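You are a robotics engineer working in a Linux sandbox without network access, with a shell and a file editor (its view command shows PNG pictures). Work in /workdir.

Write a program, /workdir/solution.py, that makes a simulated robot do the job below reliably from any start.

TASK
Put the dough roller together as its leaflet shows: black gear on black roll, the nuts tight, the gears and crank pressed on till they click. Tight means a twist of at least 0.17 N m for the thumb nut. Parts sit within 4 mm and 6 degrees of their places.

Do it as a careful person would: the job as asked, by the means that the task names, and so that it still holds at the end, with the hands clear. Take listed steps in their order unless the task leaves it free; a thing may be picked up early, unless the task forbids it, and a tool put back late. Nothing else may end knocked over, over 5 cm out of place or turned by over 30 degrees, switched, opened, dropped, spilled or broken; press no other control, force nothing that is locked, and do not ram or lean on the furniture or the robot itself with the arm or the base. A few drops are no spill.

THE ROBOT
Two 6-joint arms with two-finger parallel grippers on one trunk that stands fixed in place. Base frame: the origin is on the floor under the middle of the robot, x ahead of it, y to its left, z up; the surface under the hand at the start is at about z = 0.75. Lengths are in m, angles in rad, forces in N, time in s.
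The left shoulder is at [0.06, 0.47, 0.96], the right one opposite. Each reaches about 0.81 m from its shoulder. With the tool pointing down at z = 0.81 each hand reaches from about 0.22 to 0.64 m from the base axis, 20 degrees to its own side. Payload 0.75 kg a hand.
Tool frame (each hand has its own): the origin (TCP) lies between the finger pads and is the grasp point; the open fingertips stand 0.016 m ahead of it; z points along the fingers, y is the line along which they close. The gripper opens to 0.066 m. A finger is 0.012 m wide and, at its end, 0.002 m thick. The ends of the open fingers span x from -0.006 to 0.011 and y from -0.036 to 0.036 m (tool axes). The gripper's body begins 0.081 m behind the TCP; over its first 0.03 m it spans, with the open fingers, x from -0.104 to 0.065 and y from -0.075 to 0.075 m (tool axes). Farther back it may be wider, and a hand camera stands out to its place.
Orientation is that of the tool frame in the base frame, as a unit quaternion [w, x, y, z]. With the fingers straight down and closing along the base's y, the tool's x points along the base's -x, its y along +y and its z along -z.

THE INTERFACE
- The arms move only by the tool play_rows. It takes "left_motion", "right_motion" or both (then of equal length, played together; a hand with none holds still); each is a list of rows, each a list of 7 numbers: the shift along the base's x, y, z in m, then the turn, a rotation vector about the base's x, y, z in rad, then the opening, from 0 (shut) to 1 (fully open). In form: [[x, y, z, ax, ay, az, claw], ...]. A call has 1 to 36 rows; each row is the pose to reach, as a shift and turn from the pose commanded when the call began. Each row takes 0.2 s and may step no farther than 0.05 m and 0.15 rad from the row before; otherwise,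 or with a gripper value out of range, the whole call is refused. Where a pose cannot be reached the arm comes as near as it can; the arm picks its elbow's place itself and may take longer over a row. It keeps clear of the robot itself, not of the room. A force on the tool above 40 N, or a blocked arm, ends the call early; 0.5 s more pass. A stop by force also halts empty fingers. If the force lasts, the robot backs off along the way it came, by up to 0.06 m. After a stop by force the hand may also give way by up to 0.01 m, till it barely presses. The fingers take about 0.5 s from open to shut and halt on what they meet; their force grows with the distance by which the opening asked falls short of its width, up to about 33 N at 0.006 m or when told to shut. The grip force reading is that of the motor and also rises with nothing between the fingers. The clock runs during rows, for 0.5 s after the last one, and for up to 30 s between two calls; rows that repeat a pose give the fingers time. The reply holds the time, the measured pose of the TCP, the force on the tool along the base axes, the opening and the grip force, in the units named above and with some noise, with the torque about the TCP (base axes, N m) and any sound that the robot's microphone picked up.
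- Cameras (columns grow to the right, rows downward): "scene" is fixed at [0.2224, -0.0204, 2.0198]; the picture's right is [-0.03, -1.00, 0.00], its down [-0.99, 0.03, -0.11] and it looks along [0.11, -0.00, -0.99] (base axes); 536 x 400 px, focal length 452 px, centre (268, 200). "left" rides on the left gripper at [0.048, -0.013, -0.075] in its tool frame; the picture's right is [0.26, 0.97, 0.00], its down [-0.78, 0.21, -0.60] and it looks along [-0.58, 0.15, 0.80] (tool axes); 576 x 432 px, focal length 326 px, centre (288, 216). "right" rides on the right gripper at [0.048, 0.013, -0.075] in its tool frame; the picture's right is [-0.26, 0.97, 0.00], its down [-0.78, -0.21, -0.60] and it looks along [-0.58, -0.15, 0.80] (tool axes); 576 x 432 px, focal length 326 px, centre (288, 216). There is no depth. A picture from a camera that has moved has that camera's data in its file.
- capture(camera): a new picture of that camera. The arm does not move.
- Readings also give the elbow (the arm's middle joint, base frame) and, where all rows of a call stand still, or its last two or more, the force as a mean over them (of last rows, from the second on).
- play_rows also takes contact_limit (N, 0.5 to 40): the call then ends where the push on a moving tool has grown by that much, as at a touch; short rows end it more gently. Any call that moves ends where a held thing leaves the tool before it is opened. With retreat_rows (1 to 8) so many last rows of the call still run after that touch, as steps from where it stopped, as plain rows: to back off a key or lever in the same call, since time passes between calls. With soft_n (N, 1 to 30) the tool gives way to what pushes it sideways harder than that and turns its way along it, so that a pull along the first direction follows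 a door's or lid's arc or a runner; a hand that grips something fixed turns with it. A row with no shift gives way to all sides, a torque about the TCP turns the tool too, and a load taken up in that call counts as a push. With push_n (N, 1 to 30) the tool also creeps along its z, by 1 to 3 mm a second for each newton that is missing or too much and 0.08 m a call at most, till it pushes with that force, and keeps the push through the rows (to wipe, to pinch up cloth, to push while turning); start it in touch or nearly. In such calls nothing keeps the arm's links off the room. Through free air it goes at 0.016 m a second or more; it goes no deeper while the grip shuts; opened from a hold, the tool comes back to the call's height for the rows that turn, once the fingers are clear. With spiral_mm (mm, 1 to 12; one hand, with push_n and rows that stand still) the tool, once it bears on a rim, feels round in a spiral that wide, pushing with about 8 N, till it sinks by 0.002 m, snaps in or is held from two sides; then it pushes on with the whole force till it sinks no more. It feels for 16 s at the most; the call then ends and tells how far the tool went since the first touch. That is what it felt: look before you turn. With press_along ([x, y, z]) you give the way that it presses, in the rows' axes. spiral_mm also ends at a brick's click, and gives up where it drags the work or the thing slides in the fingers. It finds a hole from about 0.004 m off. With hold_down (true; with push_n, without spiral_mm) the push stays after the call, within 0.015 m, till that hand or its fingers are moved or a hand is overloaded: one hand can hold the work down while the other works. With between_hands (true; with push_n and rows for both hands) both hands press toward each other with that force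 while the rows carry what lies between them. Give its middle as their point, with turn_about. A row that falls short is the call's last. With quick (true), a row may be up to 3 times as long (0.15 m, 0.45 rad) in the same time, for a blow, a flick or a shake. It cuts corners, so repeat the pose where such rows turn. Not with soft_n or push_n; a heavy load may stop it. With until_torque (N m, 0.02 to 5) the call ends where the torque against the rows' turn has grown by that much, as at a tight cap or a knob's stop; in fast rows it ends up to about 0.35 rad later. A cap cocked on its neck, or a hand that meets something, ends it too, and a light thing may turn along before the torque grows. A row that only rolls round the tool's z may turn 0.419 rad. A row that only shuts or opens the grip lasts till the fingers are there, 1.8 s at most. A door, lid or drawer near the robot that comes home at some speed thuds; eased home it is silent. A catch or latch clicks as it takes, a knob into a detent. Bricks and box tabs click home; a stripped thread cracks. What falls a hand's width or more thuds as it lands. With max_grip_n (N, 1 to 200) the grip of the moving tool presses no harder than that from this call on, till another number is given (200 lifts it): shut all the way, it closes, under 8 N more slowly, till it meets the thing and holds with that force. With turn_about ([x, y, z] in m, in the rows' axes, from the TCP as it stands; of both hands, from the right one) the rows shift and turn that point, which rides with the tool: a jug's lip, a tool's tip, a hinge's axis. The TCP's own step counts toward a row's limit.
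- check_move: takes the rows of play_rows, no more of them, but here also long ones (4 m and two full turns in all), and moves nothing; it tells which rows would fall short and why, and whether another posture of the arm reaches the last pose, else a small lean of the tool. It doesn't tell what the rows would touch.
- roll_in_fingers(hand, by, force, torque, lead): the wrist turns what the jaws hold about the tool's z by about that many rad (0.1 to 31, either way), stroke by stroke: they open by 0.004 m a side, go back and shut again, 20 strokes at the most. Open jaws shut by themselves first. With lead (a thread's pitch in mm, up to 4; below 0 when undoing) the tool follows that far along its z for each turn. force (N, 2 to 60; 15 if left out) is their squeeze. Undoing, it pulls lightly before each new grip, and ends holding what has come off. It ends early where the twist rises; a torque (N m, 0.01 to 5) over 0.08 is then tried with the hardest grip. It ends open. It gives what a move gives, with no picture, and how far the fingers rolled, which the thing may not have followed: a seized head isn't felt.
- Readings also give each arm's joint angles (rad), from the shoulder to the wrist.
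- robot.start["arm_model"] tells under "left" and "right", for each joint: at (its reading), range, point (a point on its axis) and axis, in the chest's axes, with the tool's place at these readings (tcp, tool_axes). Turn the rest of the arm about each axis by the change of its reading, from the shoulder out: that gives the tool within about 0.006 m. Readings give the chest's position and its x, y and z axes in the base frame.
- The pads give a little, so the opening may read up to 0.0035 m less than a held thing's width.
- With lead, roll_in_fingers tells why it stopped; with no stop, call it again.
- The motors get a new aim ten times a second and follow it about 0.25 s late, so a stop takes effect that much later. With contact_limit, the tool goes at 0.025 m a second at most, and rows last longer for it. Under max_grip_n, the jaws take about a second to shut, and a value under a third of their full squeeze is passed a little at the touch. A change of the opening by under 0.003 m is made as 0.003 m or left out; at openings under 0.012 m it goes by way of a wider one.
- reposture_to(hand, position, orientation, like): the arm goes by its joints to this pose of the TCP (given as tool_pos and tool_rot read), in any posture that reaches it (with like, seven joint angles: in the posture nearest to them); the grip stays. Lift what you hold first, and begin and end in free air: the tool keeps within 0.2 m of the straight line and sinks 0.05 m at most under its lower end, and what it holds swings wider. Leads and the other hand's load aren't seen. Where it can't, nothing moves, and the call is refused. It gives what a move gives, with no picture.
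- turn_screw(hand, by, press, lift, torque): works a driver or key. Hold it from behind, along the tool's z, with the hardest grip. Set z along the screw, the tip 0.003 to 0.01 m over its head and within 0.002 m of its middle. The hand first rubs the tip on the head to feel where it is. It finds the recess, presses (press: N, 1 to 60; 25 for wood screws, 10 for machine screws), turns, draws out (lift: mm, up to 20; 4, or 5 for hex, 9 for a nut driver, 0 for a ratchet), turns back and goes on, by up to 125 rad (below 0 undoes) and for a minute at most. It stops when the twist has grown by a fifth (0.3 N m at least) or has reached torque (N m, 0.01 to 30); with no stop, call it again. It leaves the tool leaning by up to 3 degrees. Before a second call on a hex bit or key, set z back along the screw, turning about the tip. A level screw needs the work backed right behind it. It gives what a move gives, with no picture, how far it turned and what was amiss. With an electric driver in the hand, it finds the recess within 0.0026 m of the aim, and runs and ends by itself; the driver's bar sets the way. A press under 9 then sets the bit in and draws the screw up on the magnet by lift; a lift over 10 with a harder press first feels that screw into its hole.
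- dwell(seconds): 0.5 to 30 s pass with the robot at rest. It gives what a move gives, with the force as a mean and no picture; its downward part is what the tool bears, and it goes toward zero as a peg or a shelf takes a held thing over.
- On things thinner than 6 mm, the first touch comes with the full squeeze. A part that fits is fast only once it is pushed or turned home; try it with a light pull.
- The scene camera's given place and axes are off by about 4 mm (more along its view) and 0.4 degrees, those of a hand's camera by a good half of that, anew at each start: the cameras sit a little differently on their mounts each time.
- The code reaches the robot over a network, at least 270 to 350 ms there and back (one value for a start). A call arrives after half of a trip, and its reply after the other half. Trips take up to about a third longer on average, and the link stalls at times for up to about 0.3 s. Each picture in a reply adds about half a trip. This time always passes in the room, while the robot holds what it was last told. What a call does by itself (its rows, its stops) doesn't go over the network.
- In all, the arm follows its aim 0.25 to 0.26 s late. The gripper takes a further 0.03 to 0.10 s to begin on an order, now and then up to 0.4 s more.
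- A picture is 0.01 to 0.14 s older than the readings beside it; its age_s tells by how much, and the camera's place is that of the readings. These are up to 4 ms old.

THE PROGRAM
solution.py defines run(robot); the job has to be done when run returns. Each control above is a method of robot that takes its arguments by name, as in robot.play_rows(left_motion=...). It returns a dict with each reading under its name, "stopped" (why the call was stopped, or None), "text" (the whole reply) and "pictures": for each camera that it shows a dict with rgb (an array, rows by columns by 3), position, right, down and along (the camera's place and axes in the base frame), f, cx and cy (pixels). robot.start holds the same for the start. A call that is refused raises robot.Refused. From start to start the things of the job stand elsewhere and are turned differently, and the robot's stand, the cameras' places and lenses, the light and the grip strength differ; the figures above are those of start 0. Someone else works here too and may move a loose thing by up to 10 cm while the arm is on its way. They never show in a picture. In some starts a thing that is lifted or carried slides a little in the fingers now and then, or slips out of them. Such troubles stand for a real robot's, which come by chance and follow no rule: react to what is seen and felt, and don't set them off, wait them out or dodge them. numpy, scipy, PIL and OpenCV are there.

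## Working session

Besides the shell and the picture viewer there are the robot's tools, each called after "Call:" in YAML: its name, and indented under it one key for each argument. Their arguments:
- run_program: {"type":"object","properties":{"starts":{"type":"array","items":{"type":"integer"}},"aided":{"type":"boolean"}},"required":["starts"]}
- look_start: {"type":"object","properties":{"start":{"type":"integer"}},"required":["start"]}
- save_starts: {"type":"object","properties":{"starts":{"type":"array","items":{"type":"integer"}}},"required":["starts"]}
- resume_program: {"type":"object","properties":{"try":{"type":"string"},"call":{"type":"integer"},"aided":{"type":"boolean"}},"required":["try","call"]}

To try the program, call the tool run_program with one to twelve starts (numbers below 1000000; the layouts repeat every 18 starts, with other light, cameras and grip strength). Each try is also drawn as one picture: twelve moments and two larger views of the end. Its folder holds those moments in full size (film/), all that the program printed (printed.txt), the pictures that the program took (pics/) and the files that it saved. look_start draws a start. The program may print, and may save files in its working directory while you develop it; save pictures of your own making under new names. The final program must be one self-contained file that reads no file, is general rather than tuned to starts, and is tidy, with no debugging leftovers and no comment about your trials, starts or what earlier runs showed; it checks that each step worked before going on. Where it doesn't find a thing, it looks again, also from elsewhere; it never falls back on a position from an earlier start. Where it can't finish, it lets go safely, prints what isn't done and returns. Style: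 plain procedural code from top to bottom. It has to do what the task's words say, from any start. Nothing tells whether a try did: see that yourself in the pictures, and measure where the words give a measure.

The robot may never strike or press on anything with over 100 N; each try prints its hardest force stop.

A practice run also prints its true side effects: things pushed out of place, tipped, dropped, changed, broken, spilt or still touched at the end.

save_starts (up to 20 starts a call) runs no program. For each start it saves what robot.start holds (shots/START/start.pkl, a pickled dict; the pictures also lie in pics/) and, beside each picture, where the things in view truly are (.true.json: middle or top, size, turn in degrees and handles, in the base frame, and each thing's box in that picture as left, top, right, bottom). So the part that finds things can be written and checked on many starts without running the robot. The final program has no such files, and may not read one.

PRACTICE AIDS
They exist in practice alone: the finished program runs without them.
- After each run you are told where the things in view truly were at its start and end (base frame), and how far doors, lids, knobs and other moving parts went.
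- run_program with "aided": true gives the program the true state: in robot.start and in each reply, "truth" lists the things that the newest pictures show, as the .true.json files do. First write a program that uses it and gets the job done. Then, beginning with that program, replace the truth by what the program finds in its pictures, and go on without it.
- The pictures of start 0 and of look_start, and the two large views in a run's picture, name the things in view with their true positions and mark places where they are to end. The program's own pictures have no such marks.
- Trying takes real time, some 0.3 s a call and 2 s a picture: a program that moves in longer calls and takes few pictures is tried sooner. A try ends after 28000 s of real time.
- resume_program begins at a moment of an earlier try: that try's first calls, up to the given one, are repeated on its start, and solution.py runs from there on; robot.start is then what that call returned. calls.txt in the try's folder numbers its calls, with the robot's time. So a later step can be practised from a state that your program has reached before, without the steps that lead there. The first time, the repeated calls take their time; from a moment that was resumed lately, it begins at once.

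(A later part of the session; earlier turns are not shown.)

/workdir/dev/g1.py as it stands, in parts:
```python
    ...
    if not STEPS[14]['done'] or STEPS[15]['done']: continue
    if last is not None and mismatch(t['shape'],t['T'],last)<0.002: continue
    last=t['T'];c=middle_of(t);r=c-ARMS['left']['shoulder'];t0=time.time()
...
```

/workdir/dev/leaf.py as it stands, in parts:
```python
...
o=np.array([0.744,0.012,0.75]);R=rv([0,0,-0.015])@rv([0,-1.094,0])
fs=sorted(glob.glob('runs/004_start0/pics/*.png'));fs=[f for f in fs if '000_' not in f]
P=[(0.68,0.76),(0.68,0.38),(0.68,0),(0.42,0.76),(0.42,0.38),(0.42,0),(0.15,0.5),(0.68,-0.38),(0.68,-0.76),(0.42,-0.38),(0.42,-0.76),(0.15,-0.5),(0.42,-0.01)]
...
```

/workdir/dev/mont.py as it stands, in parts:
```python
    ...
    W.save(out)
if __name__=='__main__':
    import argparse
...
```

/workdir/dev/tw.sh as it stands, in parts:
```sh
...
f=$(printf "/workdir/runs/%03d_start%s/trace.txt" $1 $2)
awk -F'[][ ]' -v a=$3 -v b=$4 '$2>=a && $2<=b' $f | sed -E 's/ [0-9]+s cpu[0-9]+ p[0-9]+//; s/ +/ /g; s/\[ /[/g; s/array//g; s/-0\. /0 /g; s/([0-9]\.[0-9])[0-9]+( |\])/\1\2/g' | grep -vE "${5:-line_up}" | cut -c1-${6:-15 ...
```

View /workdir/runs/041_start2001/film.png

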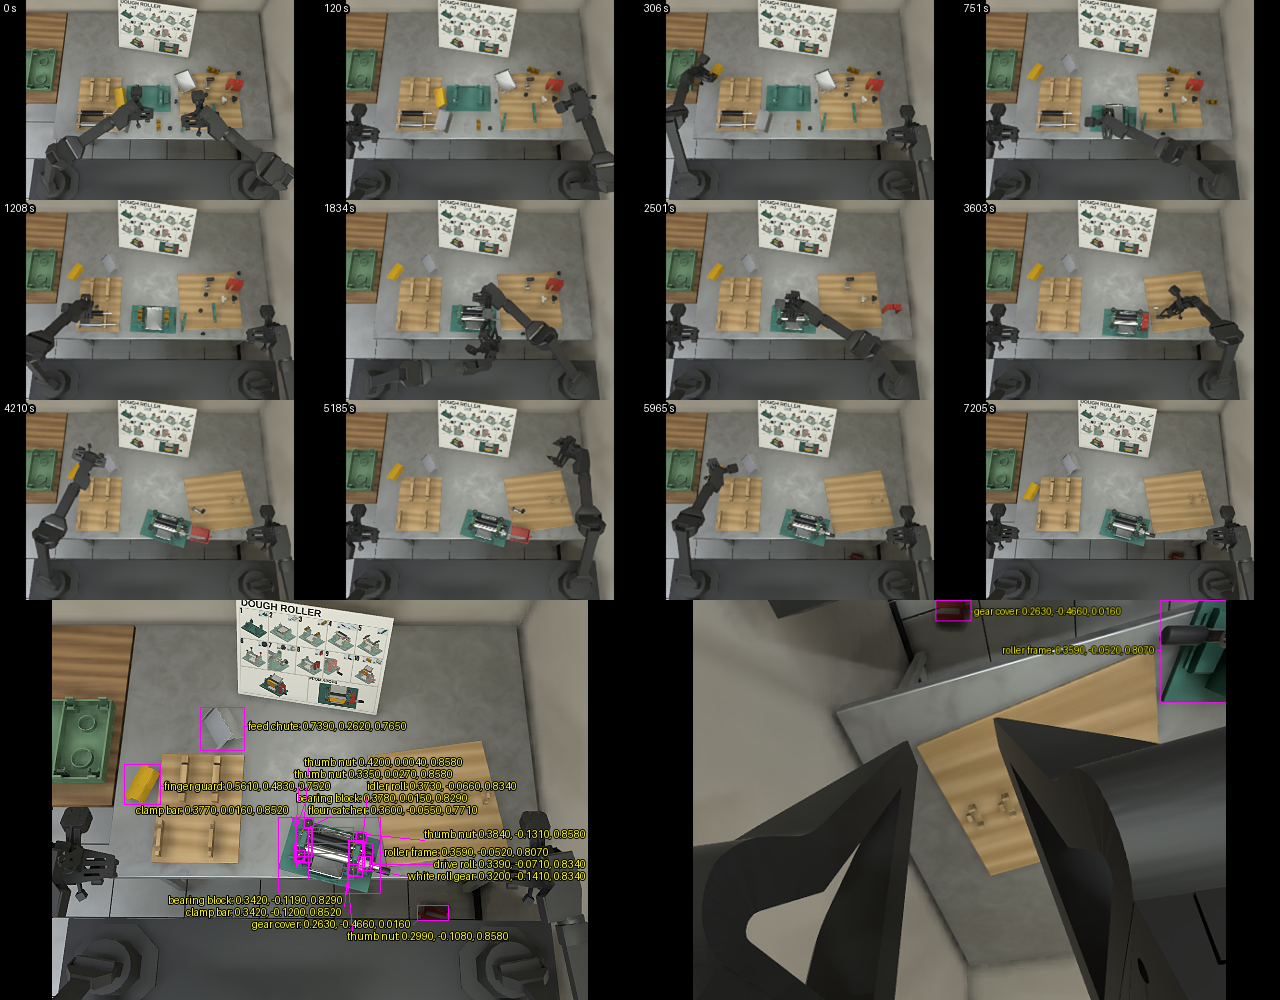

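```bash
cd /workdir && cat runs/041_start2001/pics/979_left.json; ls runs/041_start2001/pics | grep png | sort -n | awk -F_ '$1>1250 && $1<1800' | tr '\n' ' ' | sed 's/.png//g; s/_right/r/g; s/_left/l/g'; echo; sed -n 1425,1510p runs/041_start2001/calls.txt | awk '{printf "%s %s %s; ", $1,$2,substr($4,1,3)}'; ls runs/041_start2001/film
```

```text
{"position": [0.3209, 0.1072, 0.9502], "right": [0.5174, 0.8553, 0.025], "down": [0.6774, -0.4273, 0.5988], "along": [0.5228, -0.293, -0.8005], "f": 326.3, "cx": 288.0, "cy": 216.0, "age_s": 0.035}1278l 1280l 1283r 1285r 1287r 1289r 1298r 1300r 1303r 1312r 1321r 1335r 1337r 1339r 1341r 1343r 1357r 1359r 1361r 1363r 1365r 1368r 1370r 1372r 1374r 1377l 1379l 1382l 1385l 1387l 1389l 1392r 1394r 1396r 1398r 1400r 1402r 1404r 1406r 1408r 1410r 1412r 1423r 1427r 1431r 1439r 1463r 1465r 1468r 1470r 1474r 1477r 1482r 1519r 1528r 1531r 1533r 1535r 1537r 1539r 1550r 1552r 1556r 1561r 1579r 1581r 1583r 1585r 1587r 1589r 1591r 1593r 1595r 1597r 1599r 1602r 1604r 1606r 1609r 1611r 1619r 1623r 1630r 1632r 1634r 1636r 1643r 1652r 1659r 1661r 1663r 1665r 1670r 1680r 1688r 1691r 1693r 1695r 1701r 1706r 1712r 1719r 1721r 1723r 1725r 1727r 1730r 1734l 1736l 1738l 1740l 1742l 1745l 1747l 1749l 1752r 1754r 1756r 1758r 1762r 1764r 1766r 1769r 1771r 1774l 1777l 1779l 1781l 1783l 1785l 1788r 1790r 1792r 1795r 1797r 1799r 
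1425 3166.2 pla; 1426 3168.0 pla; 1427 3169.9 pla; 1428 3171.7 pla; 1429 3173.5 pla; 1430 3175.4 pla; 1431 3177.4 pla; 1432 3179.2 pla; 1433 3181.1 pla; 1434 3182.9 pla; 1435 3184.7 pla; 1436 3186.8 pla; 1437 3188.6 pla; 1438 3193.0 pla; 1439 3194.9 pla; 1440 3196.7 pla; 1441 3198.6 pla; 1442 3200.2 pla; 1443 3204.6 pla; 1444 3206.5 pla; 1445 3208.1 pla; 1446 3209.9 pla; 1447 3214.3 pla; 1448 3216.2 pla; 1449 3218.0 pla; 1450 3218.3 cap; 1451 3220.4 pla; 1452 3222.2 pla; 1453 3224.1 pla; 1454 3225.9 pla; 1455 3227.7 pla; 1456 3228.9 pla; 1457 3230.4 pla; 1458 3233.0 pla; 1459 3233.3 cap; 1460 3238.5 pla; 1461 3238.8 cap; 1462 3242.9 pla; 1463 3243.2 cap; 1464 3246.2 pla; 1465 3246.5 cap; 1466 3255.1 pla; 1467 3255.4 cap; 1468 3257.4 pla; 1469 3257.7 cap; 1470 3259.6 pla; 1471 3261.2 pla; 1472 3262.9 pla; 1473 3265.5 pla; 1474 3267.1 pla; 1475 3268.8 pla; 1476 3270.5 pla; 1477 3272.2 pla; 1478 3273.7 pla; 1479 3276.7 pla; 1480 3277.0 cap; 1481 3280.5 pla; 1482 3280.8 cap; 1483 3283.1 pla; 1484 3284.7 pla; 1485 3286.3 pla; 1486 3286.6 cap; 1487 3288.8 pla; 1488 3290.7 pla; 1489 3292.3 pla; 1490 3294.0 pla; 1491 3294.3 cap; 1492 3296.5 pla; 1493 3298.3 pla; 1494 3300.1 pla; 1495 3302.0 pla; 1496 3303.8 pla; 1497 3305.6 pla; 1498 3307.6 pla; 1499 3309.7 pla; 1500 3311.7 pla; 1501 3313.7 pla; 1502 3315.8 pla; 1503 3317.8 pla; 1504 3320.2 pla; 1505 3321.5 pla; 1506 3322.9 pla; 1507 3325.6 pla; 1508 3351.4 dwe; 1509 3351.7 cap; 1510 3356.9 pla; 00_0s.png
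01_120s.png
02_306s.png
03_751s.png
04_1208s.png
05_1834s.png
06_2501s.png
07_3603s.png
08_4210s.png
09_5185s.png
10_5965s.png
11_7205s.png
```

```bash
cd /workdir && cat > dev/pc.py <<'E'
# pc.py RUN START call0 call1 [every] [cols] [width]: contact sheet of the program's pictures
import sys,glob,json,cv2,numpy as np,os
def pics(r,s):
    d=f'/workdir/runs/{r:03d}_start{s}';C=[l.split() for l in open(d+'/calls.txt')];C=[(int(c[0]),float(c[1])) for c in C if len(c)>3 and c[3]=='capture']
    P=sorted([p for p in glob.glob(d+'/pics/*.png') if not os.path.basename(p).startswith('000_')],key=lambda p:int(os.path.basename(p).split('_')[0]))
    if len(C)!=len(P): print('mismatch',len(C),len(P))
    return [(c,t,p) for (c,t),p in zip(C,P)]
if __name__=='__main__':
    a=list(map(int,sys.argv[1:]))+[1,5,280][len(sys.argv)-5:];ims=[]
    for c,t,p in [x for x in pics(a[0],a[1]) if a[2]<=x[0]<=a[3]][::a[4]]:
        im=cv2.resize(cv2.imread(p),(a[6],a[6]*3//4),interpolation=cv2.INTER_AREA);im=(255*(im/255)**0.75).astype(np.uint8)
        cv2.putText(im,f"{c} {t:.0f}s {os.path.basename(p).split('_')[1][0]}",(2,12),0,0.42,(0,255,255),1,cv2.LINE_AA);ims.append(im)
    ims+=[ims[0]*0]*(-len(ims)%a[5]);cv2.imwrite('/tmp/pc.png',np.vstack([np.hstack(ims[i:i+a[5]]) for i in range(0,len(ims),a[5])]));print(len(ims))
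E
python3 dev/pc.py 41 2001 1458 1650 1 6 250
```

```text
54
```

View /tmp/pc.png

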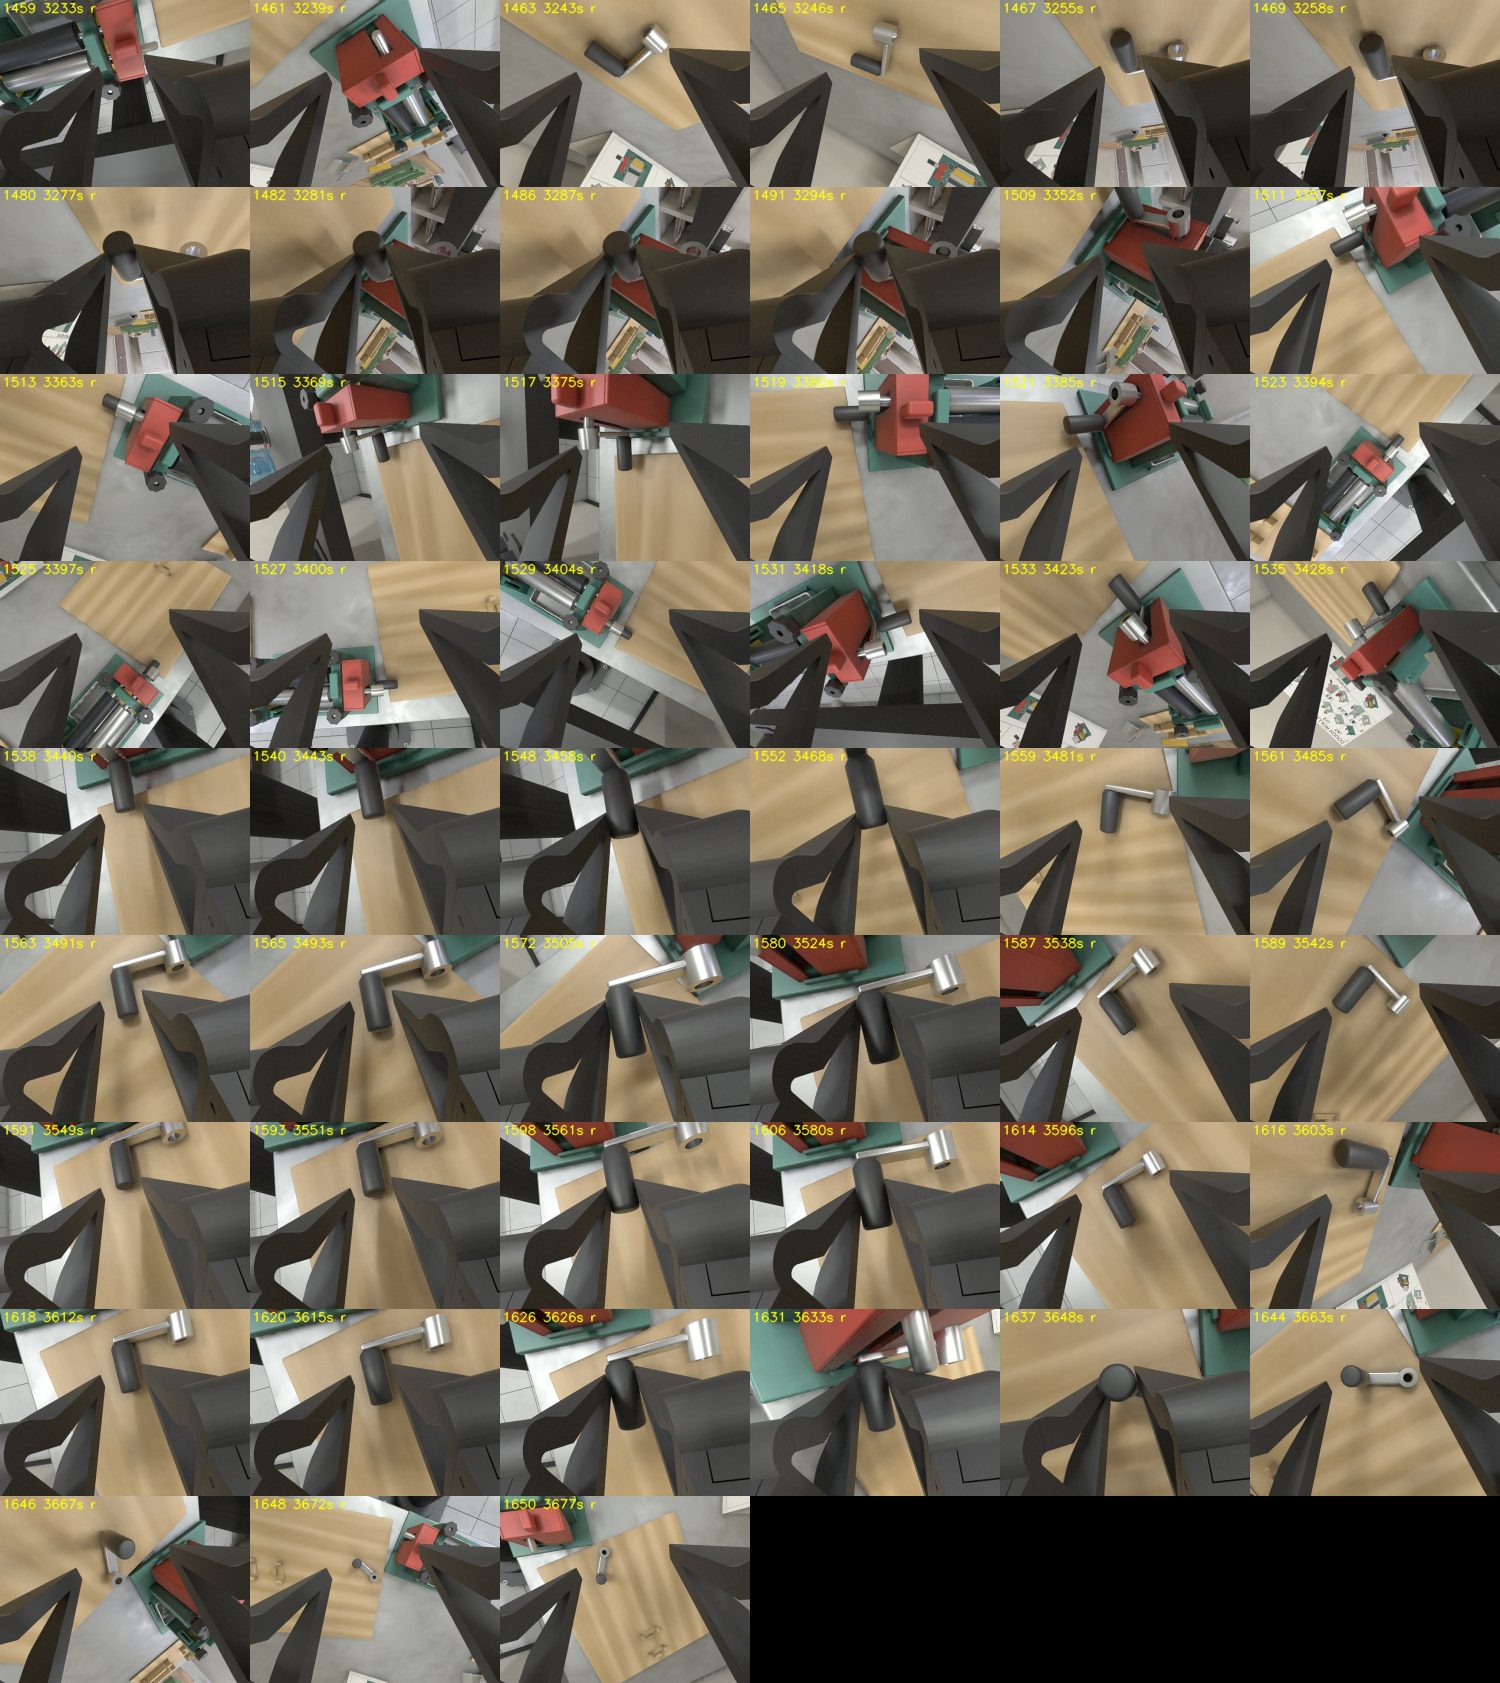

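```bash
cd /workdir && python3 dev/pc.py 41 2001 1651 1830 2 7 215
```

```text
42
```

View /tmp/pc.png

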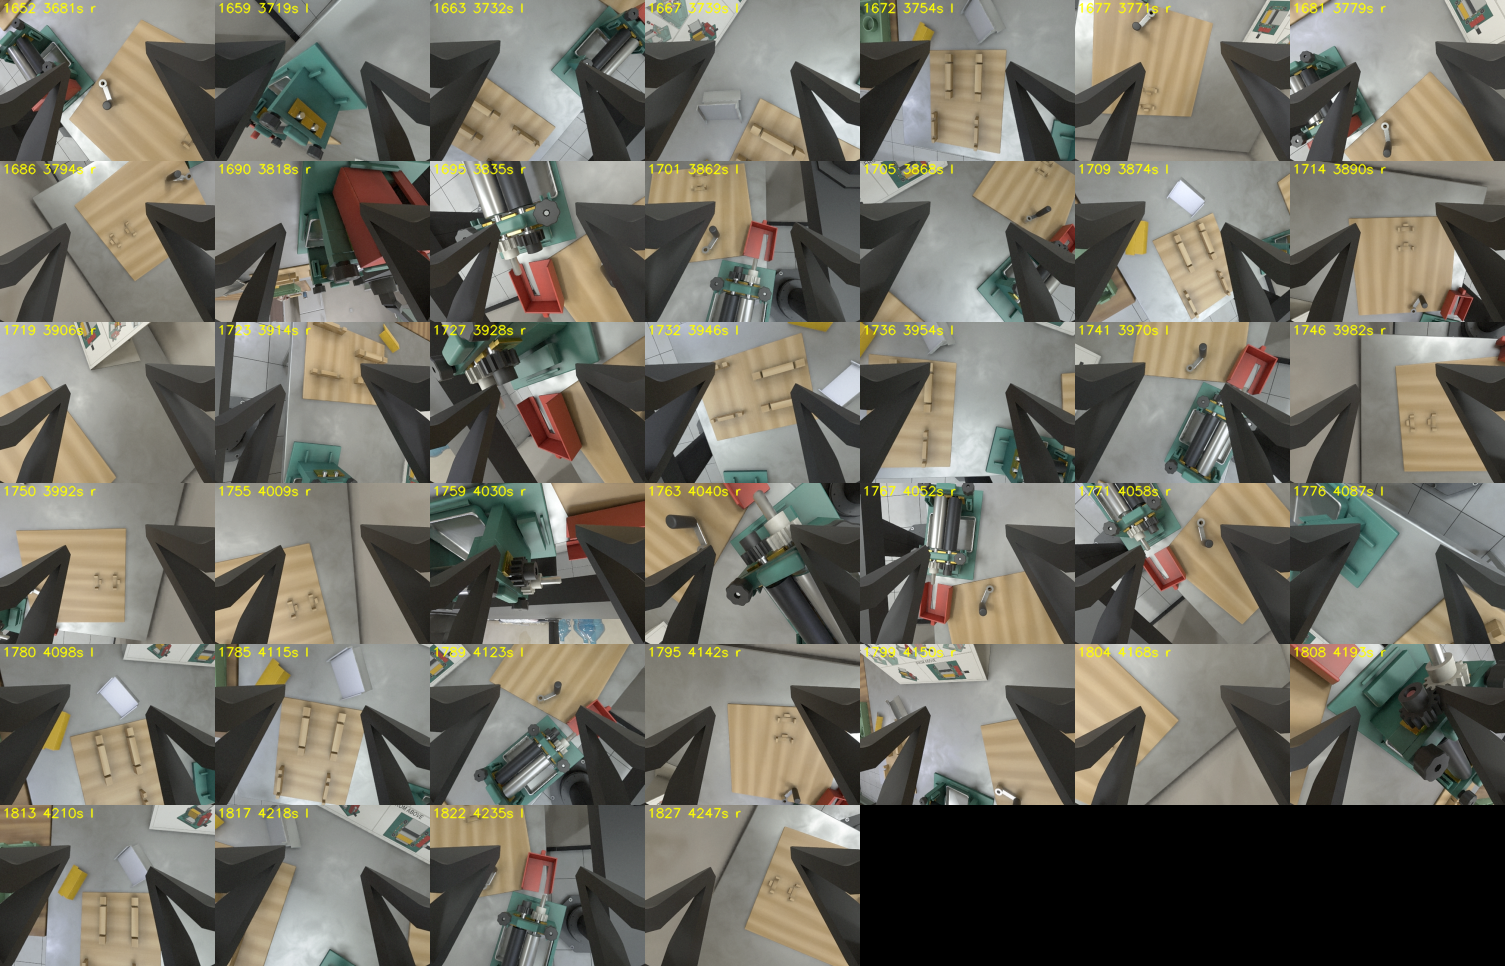

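```bash
cd /workdir && ls runs/041_start2006/film; python3 - <<'E'
import sys; sys.path.insert(0,'dev')
from pc import *
P=pics(41,2006)
print(' '.join(f"{c}{os.path.basename(p).split('_')[1][0]}" for c,t,p in P if 430<c<800))
E
```

```text
00_0s.png
01_120s.png
02_471s.png
03_991s.png
04_1518s.png
05_2312s.png
06_3507s.png
07_4324s.png
08_5316s.png
09_6540s.png
10_8472s.png
11_9902s.png
434l 438l 440l 444r 446r 448r 450r 458r 460r 466r 477r 481r 483r 485r 487r 490r 492r 503r 505r 507r 509r 511r 513r 515r 517r 520l 522l 524l 526l 528l 530l 533r 535r 537r 539r 541r 544r 546r 548r 550r 553l 555l 557l 559l 562l 564l 567r 569r 571r 573r 575r 578r 580r 582r 585l 587l 589l 591l 594l 596l 599r 601r 603r 605r 607r 609r 611r 613r 615r 617r 619r 622r 624r 626r 628r 630r 633l 635l 637l 640l 642l 644l 648r 650r 652r 654r 656r 659r 661r 664r 667l 669l 671l 673l 676l 678l 681r 683r 685r 688r 690r 692r 694r 696r 699l 701l 703l 705l 708l 710l 713r 715r 717r 719r 721r 723r 725r 727r 729r 731r 733r 735r 737r 739r 741r 744l 746l 748l 750l 753l 755l 758r 760r 762r 765r 767r 769r 771r 773r 775r 779l 781l 783l 786l 788l 790l 793r 795r 797r
```

```bash
cd /workdir && python3 dev/pc.py 41 2006 481 520 1 5 300
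```

```text
15
```

View /tmp/pc.png

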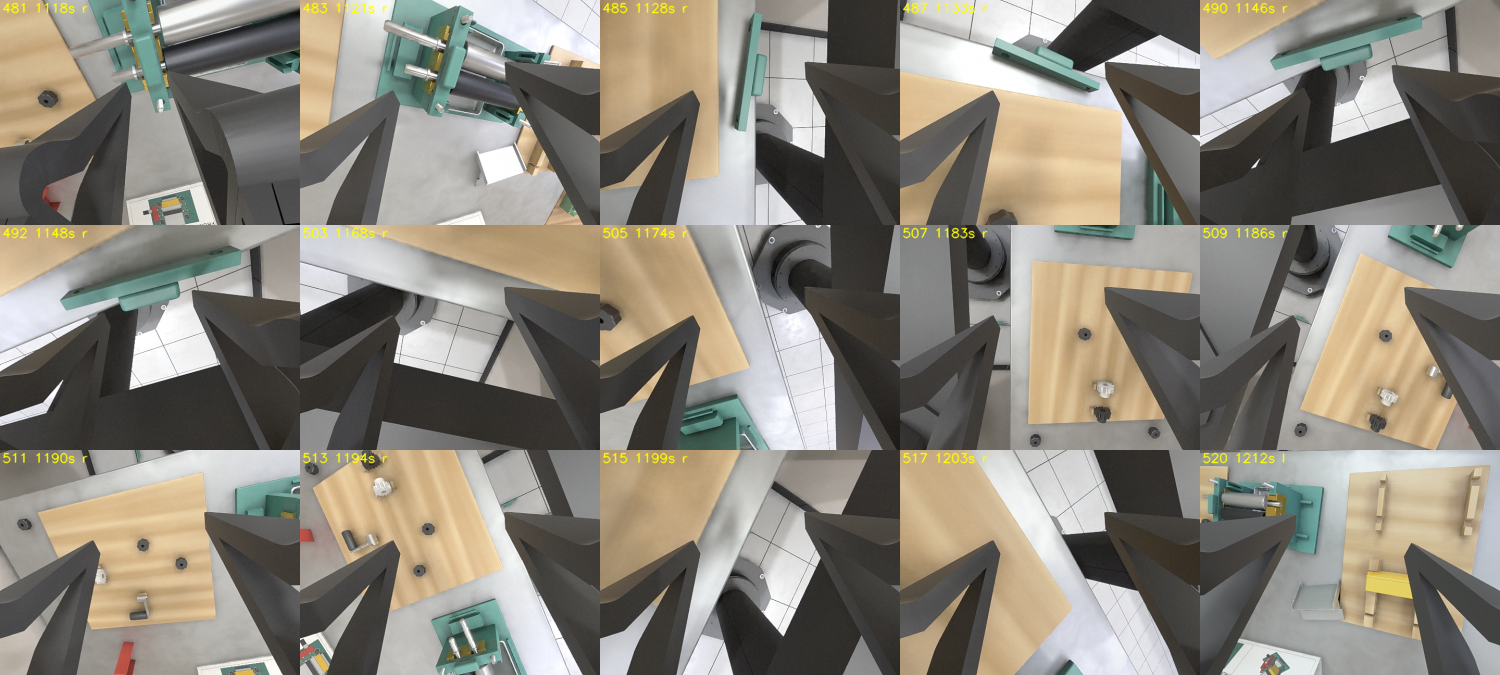

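```bash
cd /workdir && cat src/55_clearance.py src/65_survey.py
```

```text
# ---------------------------------------------------------------- keeping clear of things

TIP = 0.0166
OPEN = 0.066
# A finger's section at some places along the tool's z: z, x from, x to, y from, y to (y counted from half the opening).
FINGER = np.array([(-81, -21, 21, 3, 24), (-58.1, -21, 21, 3, 24), (-58, -32, 28, 6, 30), (-45, -32, 28, 6, 30),
                   (-30, -20.9, 16.9, 5.4, 24.3), (16.6, -1.7, 8.1, 0, 1.64)]) * MM
BODY = np.array([[(-42, -75, -110), (25, 75, -81)], [(25, -36, -110), (66, 36, -72)], [(-104, -35, -152), (40, 35, -98)],
                 [(-34, -34, -215), (34, 34, -110)]]) * MM


def hand_points(width):
    """Points on the fingers (the first 48) and on the gripper's body, in tool axes."""
    fingers = [(x, s * (y + width / 2), row[0]) for row in FINGER[::-1] for s in (1, -1) for x in row[1:3] for y in row[3:]]
    shares = np.indices((3, 3, 2)).reshape(3, -1).T / (2, 2, 1)
    return np.vstack([fingers] + [low + shares * (high - low) for low, high in BODY])


def hand_gap(points, width):
    """About how far each point (tool axes) lies from the gripper. The body counts as a little bigger than it is."""
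    x, y, z = points[..., 0], np.abs(points[..., 1]) - width / 2, points[..., 2]
    x0, x1, y0, y1 = (np.interp(z, FINGER[:, 0], FINGER[:, k]) for k in range(1, 5))
    gap = np.maximum.reduce([0.93 * (x0 - x), 0.97 * (x - x1), y0 - y, 0.9 * (y - y1), z - TIP, FINGER[0, 0] - z])
    for low, high in BODY:
        gap = np.minimum(gap, np.maximum(low - points, points - high).max(-1) - 0.003)
    return gap


def room_gap(points):
    """How far points lie from the table, the boards, the wall, the leaflet and the robot's own platform and mast."""
    x, y, z = points[..., 0], points[..., 1], points[..., 2]
    gap = np.minimum.reduce([z - floor_under(points), y - TABLE['right'] - 0.002, np.maximum(x - 0.182, z - 0.845), np.maximum(x + 0.06, np.abs(y) - 0.15)])
    for thing in things_named('leaflet'):
        gap = np.minimum(gap, depth_outside(thing['shape'], apply(inv(thing['T']), points).reshape(-1, 3)).reshape(gap.shape) - 0.012)
    return gap


def cloud_of(shape):
    """Points about 3 mm apart on a shape, without the flat top of a board."""
    if 'cloud' not in shape:
        points = np.vstack([shape['edge'], shape['skin']])
        points = points[points[:, 2] > {'rack board': 8.1 * MM, 'gear board': 8.1 * MM, 'frame': 11.6 * MM}.get(shape['name'], -1)]
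        shape['cloud'] = points[np.unique(np.floor(points / 0.003), axis=0, return_index=True)[1]]
    return shape['cloud']


def obstacles(*ignored):
    """Points on all things that stand or lie on the table."""
    return np.vstack([np.zeros((1, 3))] + [apply(thing['T'], cloud_of(thing['shape'])) for thing in THINGS if thing['state'] != 'held'
                                           and thing['shape']['name'] != 'leaflet' and all(thing is not other for other in ignored)])


def other_arm(arm):
    return ARMS['left' if arm['hand'] == 'right' else 'right']


def nearby(cloud, points, margin):
    return cloud[np.all((cloud > points.min(0) - margin) & (cloud < points.max(0) + margin), 1)]


def hand_room(tools, width, cloud, enough=0.03):
    """The least gap between the gripper and the things round it, at each tool pose. The fingertips may come closest."""
    placed = hand_points(width) @ np.swapaxes(tools[:, :3, :3], 1, 2) + tools[:, None, :3, 3]
    gaps = (room_gap(placed) + np.r_[[0.003] * 8, [0] * 40, [-0.004] * 72]).min(1)
    for k in range(len(tools) if len(cloud) else 0):
        gaps[k] = min(gaps[k], hand_gap(apply(inv(tools[k]), nearby(cloud, placed[k], enough)), width).min(initial=enough))
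    return gaps


def arm_room(arm, qs, alone=False):
    """The least gap between the arm's links and the room or the robot itself, at each posture."""
    balls, radii = arm_balls(arm, qs + joint_error(arm, qs))
    gaps = (room_gap(balls[:, 3:14]) - radii[3:14]).min(1)
    own = np.maximum(norm(balls[:, 13:, :2] - arm['shoulder'][:2]) - 0.11, balls[:, 13:, 2] - 1.02) - radii[13:]
    gaps = np.minimum(gaps, own.min(1))
    if not alone:
        other = other_arm(arm)
        theirs = arm_balls(other, other['q'] + joint_error(other, other['q']))[0]
        gaps = np.minimum(gaps, (norm(balls[:, :, None] - theirs) - radii - radii[:, None]).min((1, 2)))
    return gaps


def clearance(arm, qs, width, cloud):
    """The least gap at each posture between the arm, with what it holds, and all else. A load has to stay over the table."""
    qs, load = np.reshape(qs, (-1, 6)), other_arm(arm)['held']
    tools = tool_pose(arm, qs)
    if load:
        cloud = np.vstack([cloud, apply(load['T'], cloud_of(load['shape']))])
    gaps = np.minimum(hand_room(tools, width, cloud), arm_room(arm, qs))
    if arm['held']:
        shape = arm['held']['shape']
        for k, T in enumerate(tools @ arm['held']['in hand']):
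            corners = apply(T, shape['corners'])
            gaps[k] = min(gaps[k], room_gap(corners).min(), apply(T, shape['middle'])[0] - TABLE['near'] + 0.01,
                          depth_outside(shape, apply(inv(T), nearby(cloud, corners, 0.03)[::3])).min(initial=0.03))
    return gaps


def joint_line(a, b, step=0.06):
    return a + np.linspace(0, 1, int(np.abs((b - a) * (1, 1, 1, 0.6, 0.6, 0.4)).max() / step) + 2)[:, None] * (b - a)


def route(arm, goal, width):
    """Corners of a way through free air, by joints, from where the arm is to the goal; None if there is none."""
    cloud, start = obstacles(), arm['q']
    ends = clearance(arm, [start, goal], width, cloud) - 0.002

    def is_free(a, b):
        qs = joint_line(a, b)
        needed = np.minimum(0.022, np.min(ends + 0.04 * norm((qs[:, None] - [start, goal])[..., :5]), 1))
        return all(np.all(clearance(arm, qs[k::4], width, cloud) > needed[k::4]) for k in (2, 0, 1, 3) if k < len(qs))
    if is_free(start, goal):
        return [goal]
    raised = np.array([0, -1, 0.3, 0, 0.3, 0])
    for amount in (0.15, 0.3, 0.5):
        for corners in ([(start + goal) / 2 + amount * raised], [start + amount * raised, goal + amount * raised]):
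            corners = list(np.clip(corners, LOW + 0.15, HIGH - 0.08)) + [goal]
            if all(is_free(a, b) for a, b in zip([start] + corners, corners)):
                return corners
    trees = [[start]], [[goal]]
    for attempt in range(150):
        mine, theirs = trees[attempt % 2], trees[1 - attempt % 2]
        branch = mine[RNG.integers(len(mine))]
        corner = np.clip(branch[-1] + RNG.uniform(0, 0.4) * raised + RNG.normal(0, RNG.uniform(0.05, 0.5), 6), LOW + 0.15, HIGH - 0.08)
        if is_free(branch[-1], corner):
            mine.append(branch + [corner])
            for other in sorted(theirs, key=lambda b: norm(b[-1] - corner))[:2]:
                if is_free(corner, other[-1]):
                    way = mine[-1] + other[::-1]
                    return (way[::-1] if attempt % 2 else way)[1:]
    return None


# ---------------------------------------------------------------- looking round

SIGHTINGS = []
SPOT_IN_PICTURE = unit([0, -0.25, 1])


def viewpoints(arm, targets, distances, steepness, margin, tries=600, lowest=0):
    """Random postures in which the hand's camera looks at one of the targets from free air."""
    azimuth, elevation = RNG.uniform(0, 2 * np.pi, tries), np.radians(RNG.uniform(*steepness, tries))
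    R = turns(2, azimuth) @ turns(1, np.pi / 2 + elevation) @ turns(2, RNG.uniform(0, 2 * np.pi, tries))
    eyes = np.reshape(targets, (-1, 3))[RNG.integers(np.size(targets) // 3, size=tries)] - R[:, :, 2] * RNG.uniform(*distances, (tries, 1))
    tools = poses(eyes, R @ upright_turn(SPOT_IN_PICTURE)) @ inv(arm['mount'])
    qs = postures(arm, tools[(tools[:, 2, :] @ np.c_[hand_points(OPEN), np.ones(120)].T).min(1) > lowest]).reshape(-1, 6)
    qs = qs[(np.abs(qs[:, 4]) > 0.3) & (np.abs(qs[:, 3]) < 1.9) & (qs[:, 2] > 0.45)][:tries // 4]
    return qs[clearance(arm, qs, OPEN, obstacles()[::4]) > margin] if len(qs) else qs


def joint_distance(qs, q):
    return norm((qs - q) * (2, 2, 1.5, 1, 1.5, 0.6))


def visit(arm, qs):
    """Takes a picture from each posture that can be reached, the nearest first."""
    views, qs = [], list(qs)
    park(other_arm(arm))
    while qs:
        try:
            travel(arm, qs.pop(int(joint_distance(np.array(qs), arm['q']).argmin())))
            views.append(look(arm['hand']))
        except Setback:
            pass
    return views


def sharpness_over(view, cells):
    rays = view['T'][:3, 3] - cells
    return in_sight(view, cells) * np.minimum(0.36 / norm(rays), 1) ** 2 * unit(rays)[:, 2] ** 2


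def sweep(arm, cells, wanted, count):
    """Pictures that between them show these cells of the table; wanted tells how much each cell still needs."""
    park(other_arm(arm))
    qs = viewpoints(arm, cells, (0.3, 0.42), (55, 90), 0.025, 1500, 0.93)
    if not len(qs):
        return []
    covers = np.array([sharpness_over(dict(arm['sample view'], T=T), cells) for T in tool_pose(arm, qs) @ arm['mount']])
    chosen = []
    for _ in range(count):
        best = np.argmax(covers @ wanted)
        chosen.append(qs[best])
        wanted *= 1 - 0.75 * covers[best]
        covers[joint_distance(qs, qs[best]) < 0.6] = 0
    return visit(arm, chosen)


def table_cells():
    cells = MAP[::8, ::8].reshape(-1, 3).astype(float)
    return cells[on_table(cells, 0) & (cells[:, 0] < TABLE['near'] + 0.53) & (cells[:, 1] < TABLE['right'] + 1.13)]


def survey():
    """Finds the frame and what stands round it, calibrates both arms on them and returns pictures of the whole table."""
    for arm in ARMS.values():
        reposture(arm, resting_aim(arm, arm['q']) - (0, 0.15, 0, 0, 0, 0))
        reposture(arm, resting_aim(arm, parking_posture(arm)))
    scene = look('scene')
    TABLE.update(right=-0.75)
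    frame = find_landmark(scene, 'frame', clues([scene], KINDS['frame'], 1, (), 0.07)[0], 0.06, 36)
    for name, offset, reach in (('rack board', (0, 0.29, 0), 0.11), ('gear board', (0, -0.35, 0), 0.11), ('leaflet', (0.29, -0.04, 0), 0.12)):
        find_landmark(scene, name, frame['T'][:3, 3] + offset, reach, 26)
    TABLE.update(right=-0.56)
    views = [scene]
    sightings = sightings_of(frame, views, fit(views, frame['shape'], frame['T'], belief(LYING_FLAT), (3, 2), doubt=3))
    for arm in ARMS.values():
        qs = viewpoints(arm, middle_of(frame), (0.27, 0.36), (42, 90), 0.028, 2000, 0.96)
        chosen = [qs[joint_distance(qs, arm['q']).argmin()]]
        while len(chosen) < 6:
            chosen.append(qs[np.min([joint_distance(qs, q) for q in chosen], 0).argmax()])
        seen = visit(arm, chosen)
        find_mount(arm, seen)
        arm['sample view'] = dict(seen[0], image=None, joints=dict(seen[0]['joints']))
        sightings += [sighting for view in seen for sighting in sight_frame(frame, view)]
        views += seen
    calibrate(sightings, views)
    find_table(views)
    cells = table_cells()
    wanted = np.prod([1 - 0.5 * sharpness_over(view, cells) for view in views], 0)
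    for arm, count in ((ARMS['right'], 7), (ARMS['left'], 4)):
        views += sweep(arm, cells, wanted, count)
    for reaches in ((8, 6, 4, 3, 2), (3, 2)):
        sightings = []
        for thing in things_named('frame', 'rack board', 'gear board'):
            sightings += sightings_of(thing, views, fit(views, thing['shape'], thing['T'], belief(LYING_FLAT), reaches, all_but(thing), 3))
        calibrate(sightings, views)
    find_table(views)
    SIGHTINGS.extend(sightings)
    return views


def look_round(centre=None, radius=0.0):
    """New pictures of the whole table, or of what lies within a radius of a spot."""
    cells = table_cells()
    cells = cells if centre is None else cells[norm(cells - centre) < radius]
    wanted, views = np.ones(len(cells)), []
    for arm in ARMS.values() if centre is None else [nearer_arm(centre)]:
        arm['claw'] = 1.0
        views += sweep(arm, cells, wanted, 6 if centre is None else 4) if len(cells) else []
    return views


PARTS = {'cover': 1, 'guard': 1, 'block': 2, 'bar': 2, 'idler roll': 1, 'drive roll': 1, 'black gear': 1, 'white gear': 1, 'crank': 1,
         'nut': 4, 'tray': 1, 'chute': 1}


def take_stock(views, least):
    """Adds the parts that the views show to the known things. Returns the names of those still missing."""
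    for name, count in PARTS.items():
        missing = count - len(things_named(name))
        for found in find(views, name, missing) if missing else ():
            note('stock', name, round(found['quality'], 2), truth_error(KINDS[name], found['T']))  #dev
            if found['quality'] > least:
                THINGS.append(dict(shape=KINDS[name], T=settled(KINDS[name], found['T']), state='loose', views=[]))
    return [name for name, count in PARTS.items() if len(things_named(name)) < count]


def nearer_arm(spot):
    return min(ARMS.values(), key=lambda arm: norm(spot - arm['shoulder']))


def close_views(arm, points, count, others, taken=()):
    """Pictures of some points from near by, each from another side than the pictures already taken."""
    spot = points.mean(0)
    radius = norm(points - spot).max()
    park(other_arm(arm))
    arm['claw'] = 1.0
    for farther in (0, 0.06, 0.12):
        qs = viewpoints(arm, spot, (0.11 + 0.8 * radius + farther, 0.16 + 1.6 * radius + farther), (32, 82), 0.016, 1600)
        if len(qs) > 12:
            break
    qs = qs[np.argsort(joint_distance(qs, arm['q']))[:50]]
    cameras = tool_pose(arm, qs) @ arm['mount']
    rays = cameras[:, :3, 3] - spot
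    merits = np.array([unblocked(dict(arm['sample view'], T=T), points, others).mean() ** 2 for T in cameras]) / norm(rays)
    merits *= (0.5 + unit(rays)[:, 2]) / (1 + 0.15 * joint_distance(qs, arm['q']))
    sides, chosen = [unit(view['T'][:3, 3] - spot) for view in taken], []
    while len(chosen) < min(count, len(qs)):
        k = np.argmax(merits * np.prod([np.minimum(norm(unit(rays) - side) / 0.7, 1) for side in sides], 0))
        chosen.append(qs[k])
        sides.append(unit(rays[k]))
    return visit(arm, chosen)


def marks_of(thing):
    return apply(thing['T'], thing['shape']['edge'][evenly(np.arange(len(thing['shape']['edge'])), 24)])


def inspect(thing):
    """Looks closely at a loose part to learn how it lies. If it is no longer there, it is searched for."""
    shape, others = thing['shape'], all_but(thing)
    for attempt in range(4):
        arm, views = nearer_arm(middle_of(thing)), []
        for count in (2, 1):
            views += close_views(arm, marks_of(thing), count, others, views)
            found = examine(views, shape, middle_of(thing), 0.008 + 0.3 * shape['radius'], others, [thing['T']])
            note('inspect', shape['name'], round(found['quality'], 2), found['quality'] and truth_error(shape, found['T']))  #dev
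            found['quality'] and snap('inspect', found['views'], shape, found['seen'])  #dev
            if not 0.25 < found['quality'] < 0.6:
                break
        if found['quality'] > 0.45 - 0.03 * attempt:
            thing.update(T=settled(shape, found['T']), views=found['views'])
            return
        search(thing, look_round(middle_of(thing), 0.14) if attempt == 0 else look_round())
    raise Setback(f"the {shape['name']} is not to be found")


def search(thing, views):
    """Looks for a part that is no longer where it was."""
    for found in find(views, thing['shape']['name'], 1, all_but(thing)):
        note('search', thing['shape']['name'], round(found['quality'], 2), truth_error(thing['shape'], found['T']))  #dev
        if found['quality'] > 0.3:
            thing['T'] = settled(thing['shape'], found['T'])
            thing.pop('way', None)
```

```bash
cd /workdir && for f in runs/03[2-7]_*/trace.txt; do grep -B3 "SETBACK.*\(left the tool\|slipped\)" $f | grep -v "play_rows stopped" | sed -E 's/ [0-9]+s cpu[0-9]+ p[0-9]+//; s/ +/ /g; s/SETBACK stopped: stopped in//; s/: the held thing.*//' | cut -c1-38 | tr '\n' '|' | sed 's/|--|/\n/g' | awk -F'|' -v f=${f:5:14} 'NF>1{print f, $(NF-2),"|",$(NF-1),"|",$NF}'; done | head -60
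```

```text
032_start38/tr [1104] SETBACK stopped: stopped (right | [1104] RECOVERY SETBACK the white gear | 
032_start40/tr [1040] twist 0.07 -0.265 | [1041]  row 2 (left hand) | 
032_start41/tr [971] twist -0.02 2.28 | [972]  row 1 (left hand) | 
032_start42/tr [1173]  row 8 (right hand) | [1173] RECOVERY SETBACK the crank has  | 
032_start63/tr [145] grip 1.9 of 4.2 | [148]  row 7 (right hand) | [148] RECOVERY SETBACK the tray has sl
032_start63/tr [1157] grip 23.5 of 20.7 | [1159] SETBACK the white gear has slip | 
032_start66/tr [956] held 0.3 0.56 [169] 11 [ 0.42 -1 | [958] SETBACK the black gear has slipp | 
033_start55/tr [733] held 0.7 0.71 [314] 1 [ 0.35 -0. | [734]  row 5 (right hand) | [734] RECOVERY SETBACK the bar has sli
033_start55/tr [1495]  row 6 (right hand) | [1495] RECOVERY SETBACK the crank has  | 
033_start56/tr [1146]  row 5 (left hand) | [1146] RECOVERY SETBACK the cover has  | 
033_start58/tr [1312]  row 4 (right hand) | [1312] RECOVERY SETBACK the guard has  | 
033_start72/tr [258] held 0.67 0.67 [389] 1 [ 0.29 0. | [259]  row 7 (left hand) | [259] RECOVERY SETBACK the block has s
033_start72/tr [1168] held 0.73 0.74 [79] 1 [-1.21 0. | [1169]  row 5 (right hand) | [1169] RECOVERY SETBACK the cover has 
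033_start72/tr [1358]  row 6 (left hand) | [1358] RECOVERY SETBACK the guard has  | 
033_start81/tr [1015] grip 23.5 of 20.7 | [1017] SETBACK the white gear has slip | 
036_start1008/ [186]  row 11 (right hand) | [186] RECOVERY SETBACK the tray has sl | 
036_start1014/ [261] grip 22.7 of 23.0 | [262]  row 10 (right hand) | [262] RECOVERY SETBACK the block has s
036_start1014/ [1279]  row 7 (left hand) | [1279] RECOVERY SETBACK the guard has  | 
036_start1020/ [406]  row 6 (right hand) | [406] RECOVERY SETBACK the bar has sli | 
036_start1022/ [1449]  row 7 (right hand) | [1449] RECOVERY SETBACK the crank has  | 
036_start1023/ [1112] grip 18.2 of 19.2 | [1113]  row 10 (right hand) | [1113] RECOVERY SETBACK the crank has 
036_start1023/ [1228]  row 5 (left hand) | [1228] RECOVERY SETBACK the chute has  | 
036_start1024/ [175] grip 2.0 of 4.2 | [176]  row 10 (right hand) | [176] RECOVERY SETBACK the tray has sl
036_start1024/ [1493]  row 6 (right hand) | [1493] RECOVERY SETBACK the crank has  | 
036_start1025/ [160]  row 6 (right hand) | [160] RECOVERY SETBACK the tray has sl | 
036_start1056/ [1573]  row 7 (left hand) | [1573] RECOVERY SETBACK the chute has  | 
037_start1033/ [251]  row 36 (right hand) | [251] RECOVERY SETBACK the block has s | 
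037_start1036/ [237] grip 22.7 of 23.0 | [238]  row 6 (right hand) | [238] RECOVERY SETBACK the block has s
037_start1036/ [1251]  row 10 (left hand) | [1251] RECOVERY SETBACK the guard has  | 
037_start1074/ [143]  row 5 (right hand) | [143] RECOVERY SETBACK the tray has sl | 
037_start1092/ [1337] held 0.56 0.4 [272] 1 [ 0.09 -0 | [1338]  row 29 (right hand) | [1338] RECOVERY SETBACK the crank has 
037_start1092/ [1370]  row 6 (right hand) | [1370] RECOVERY SETBACK the crank has  | 
```

```bash
cd /workdir && python3 dev/pc.py 41 2001 1130 1345 1 8 190
```

```text
48
```

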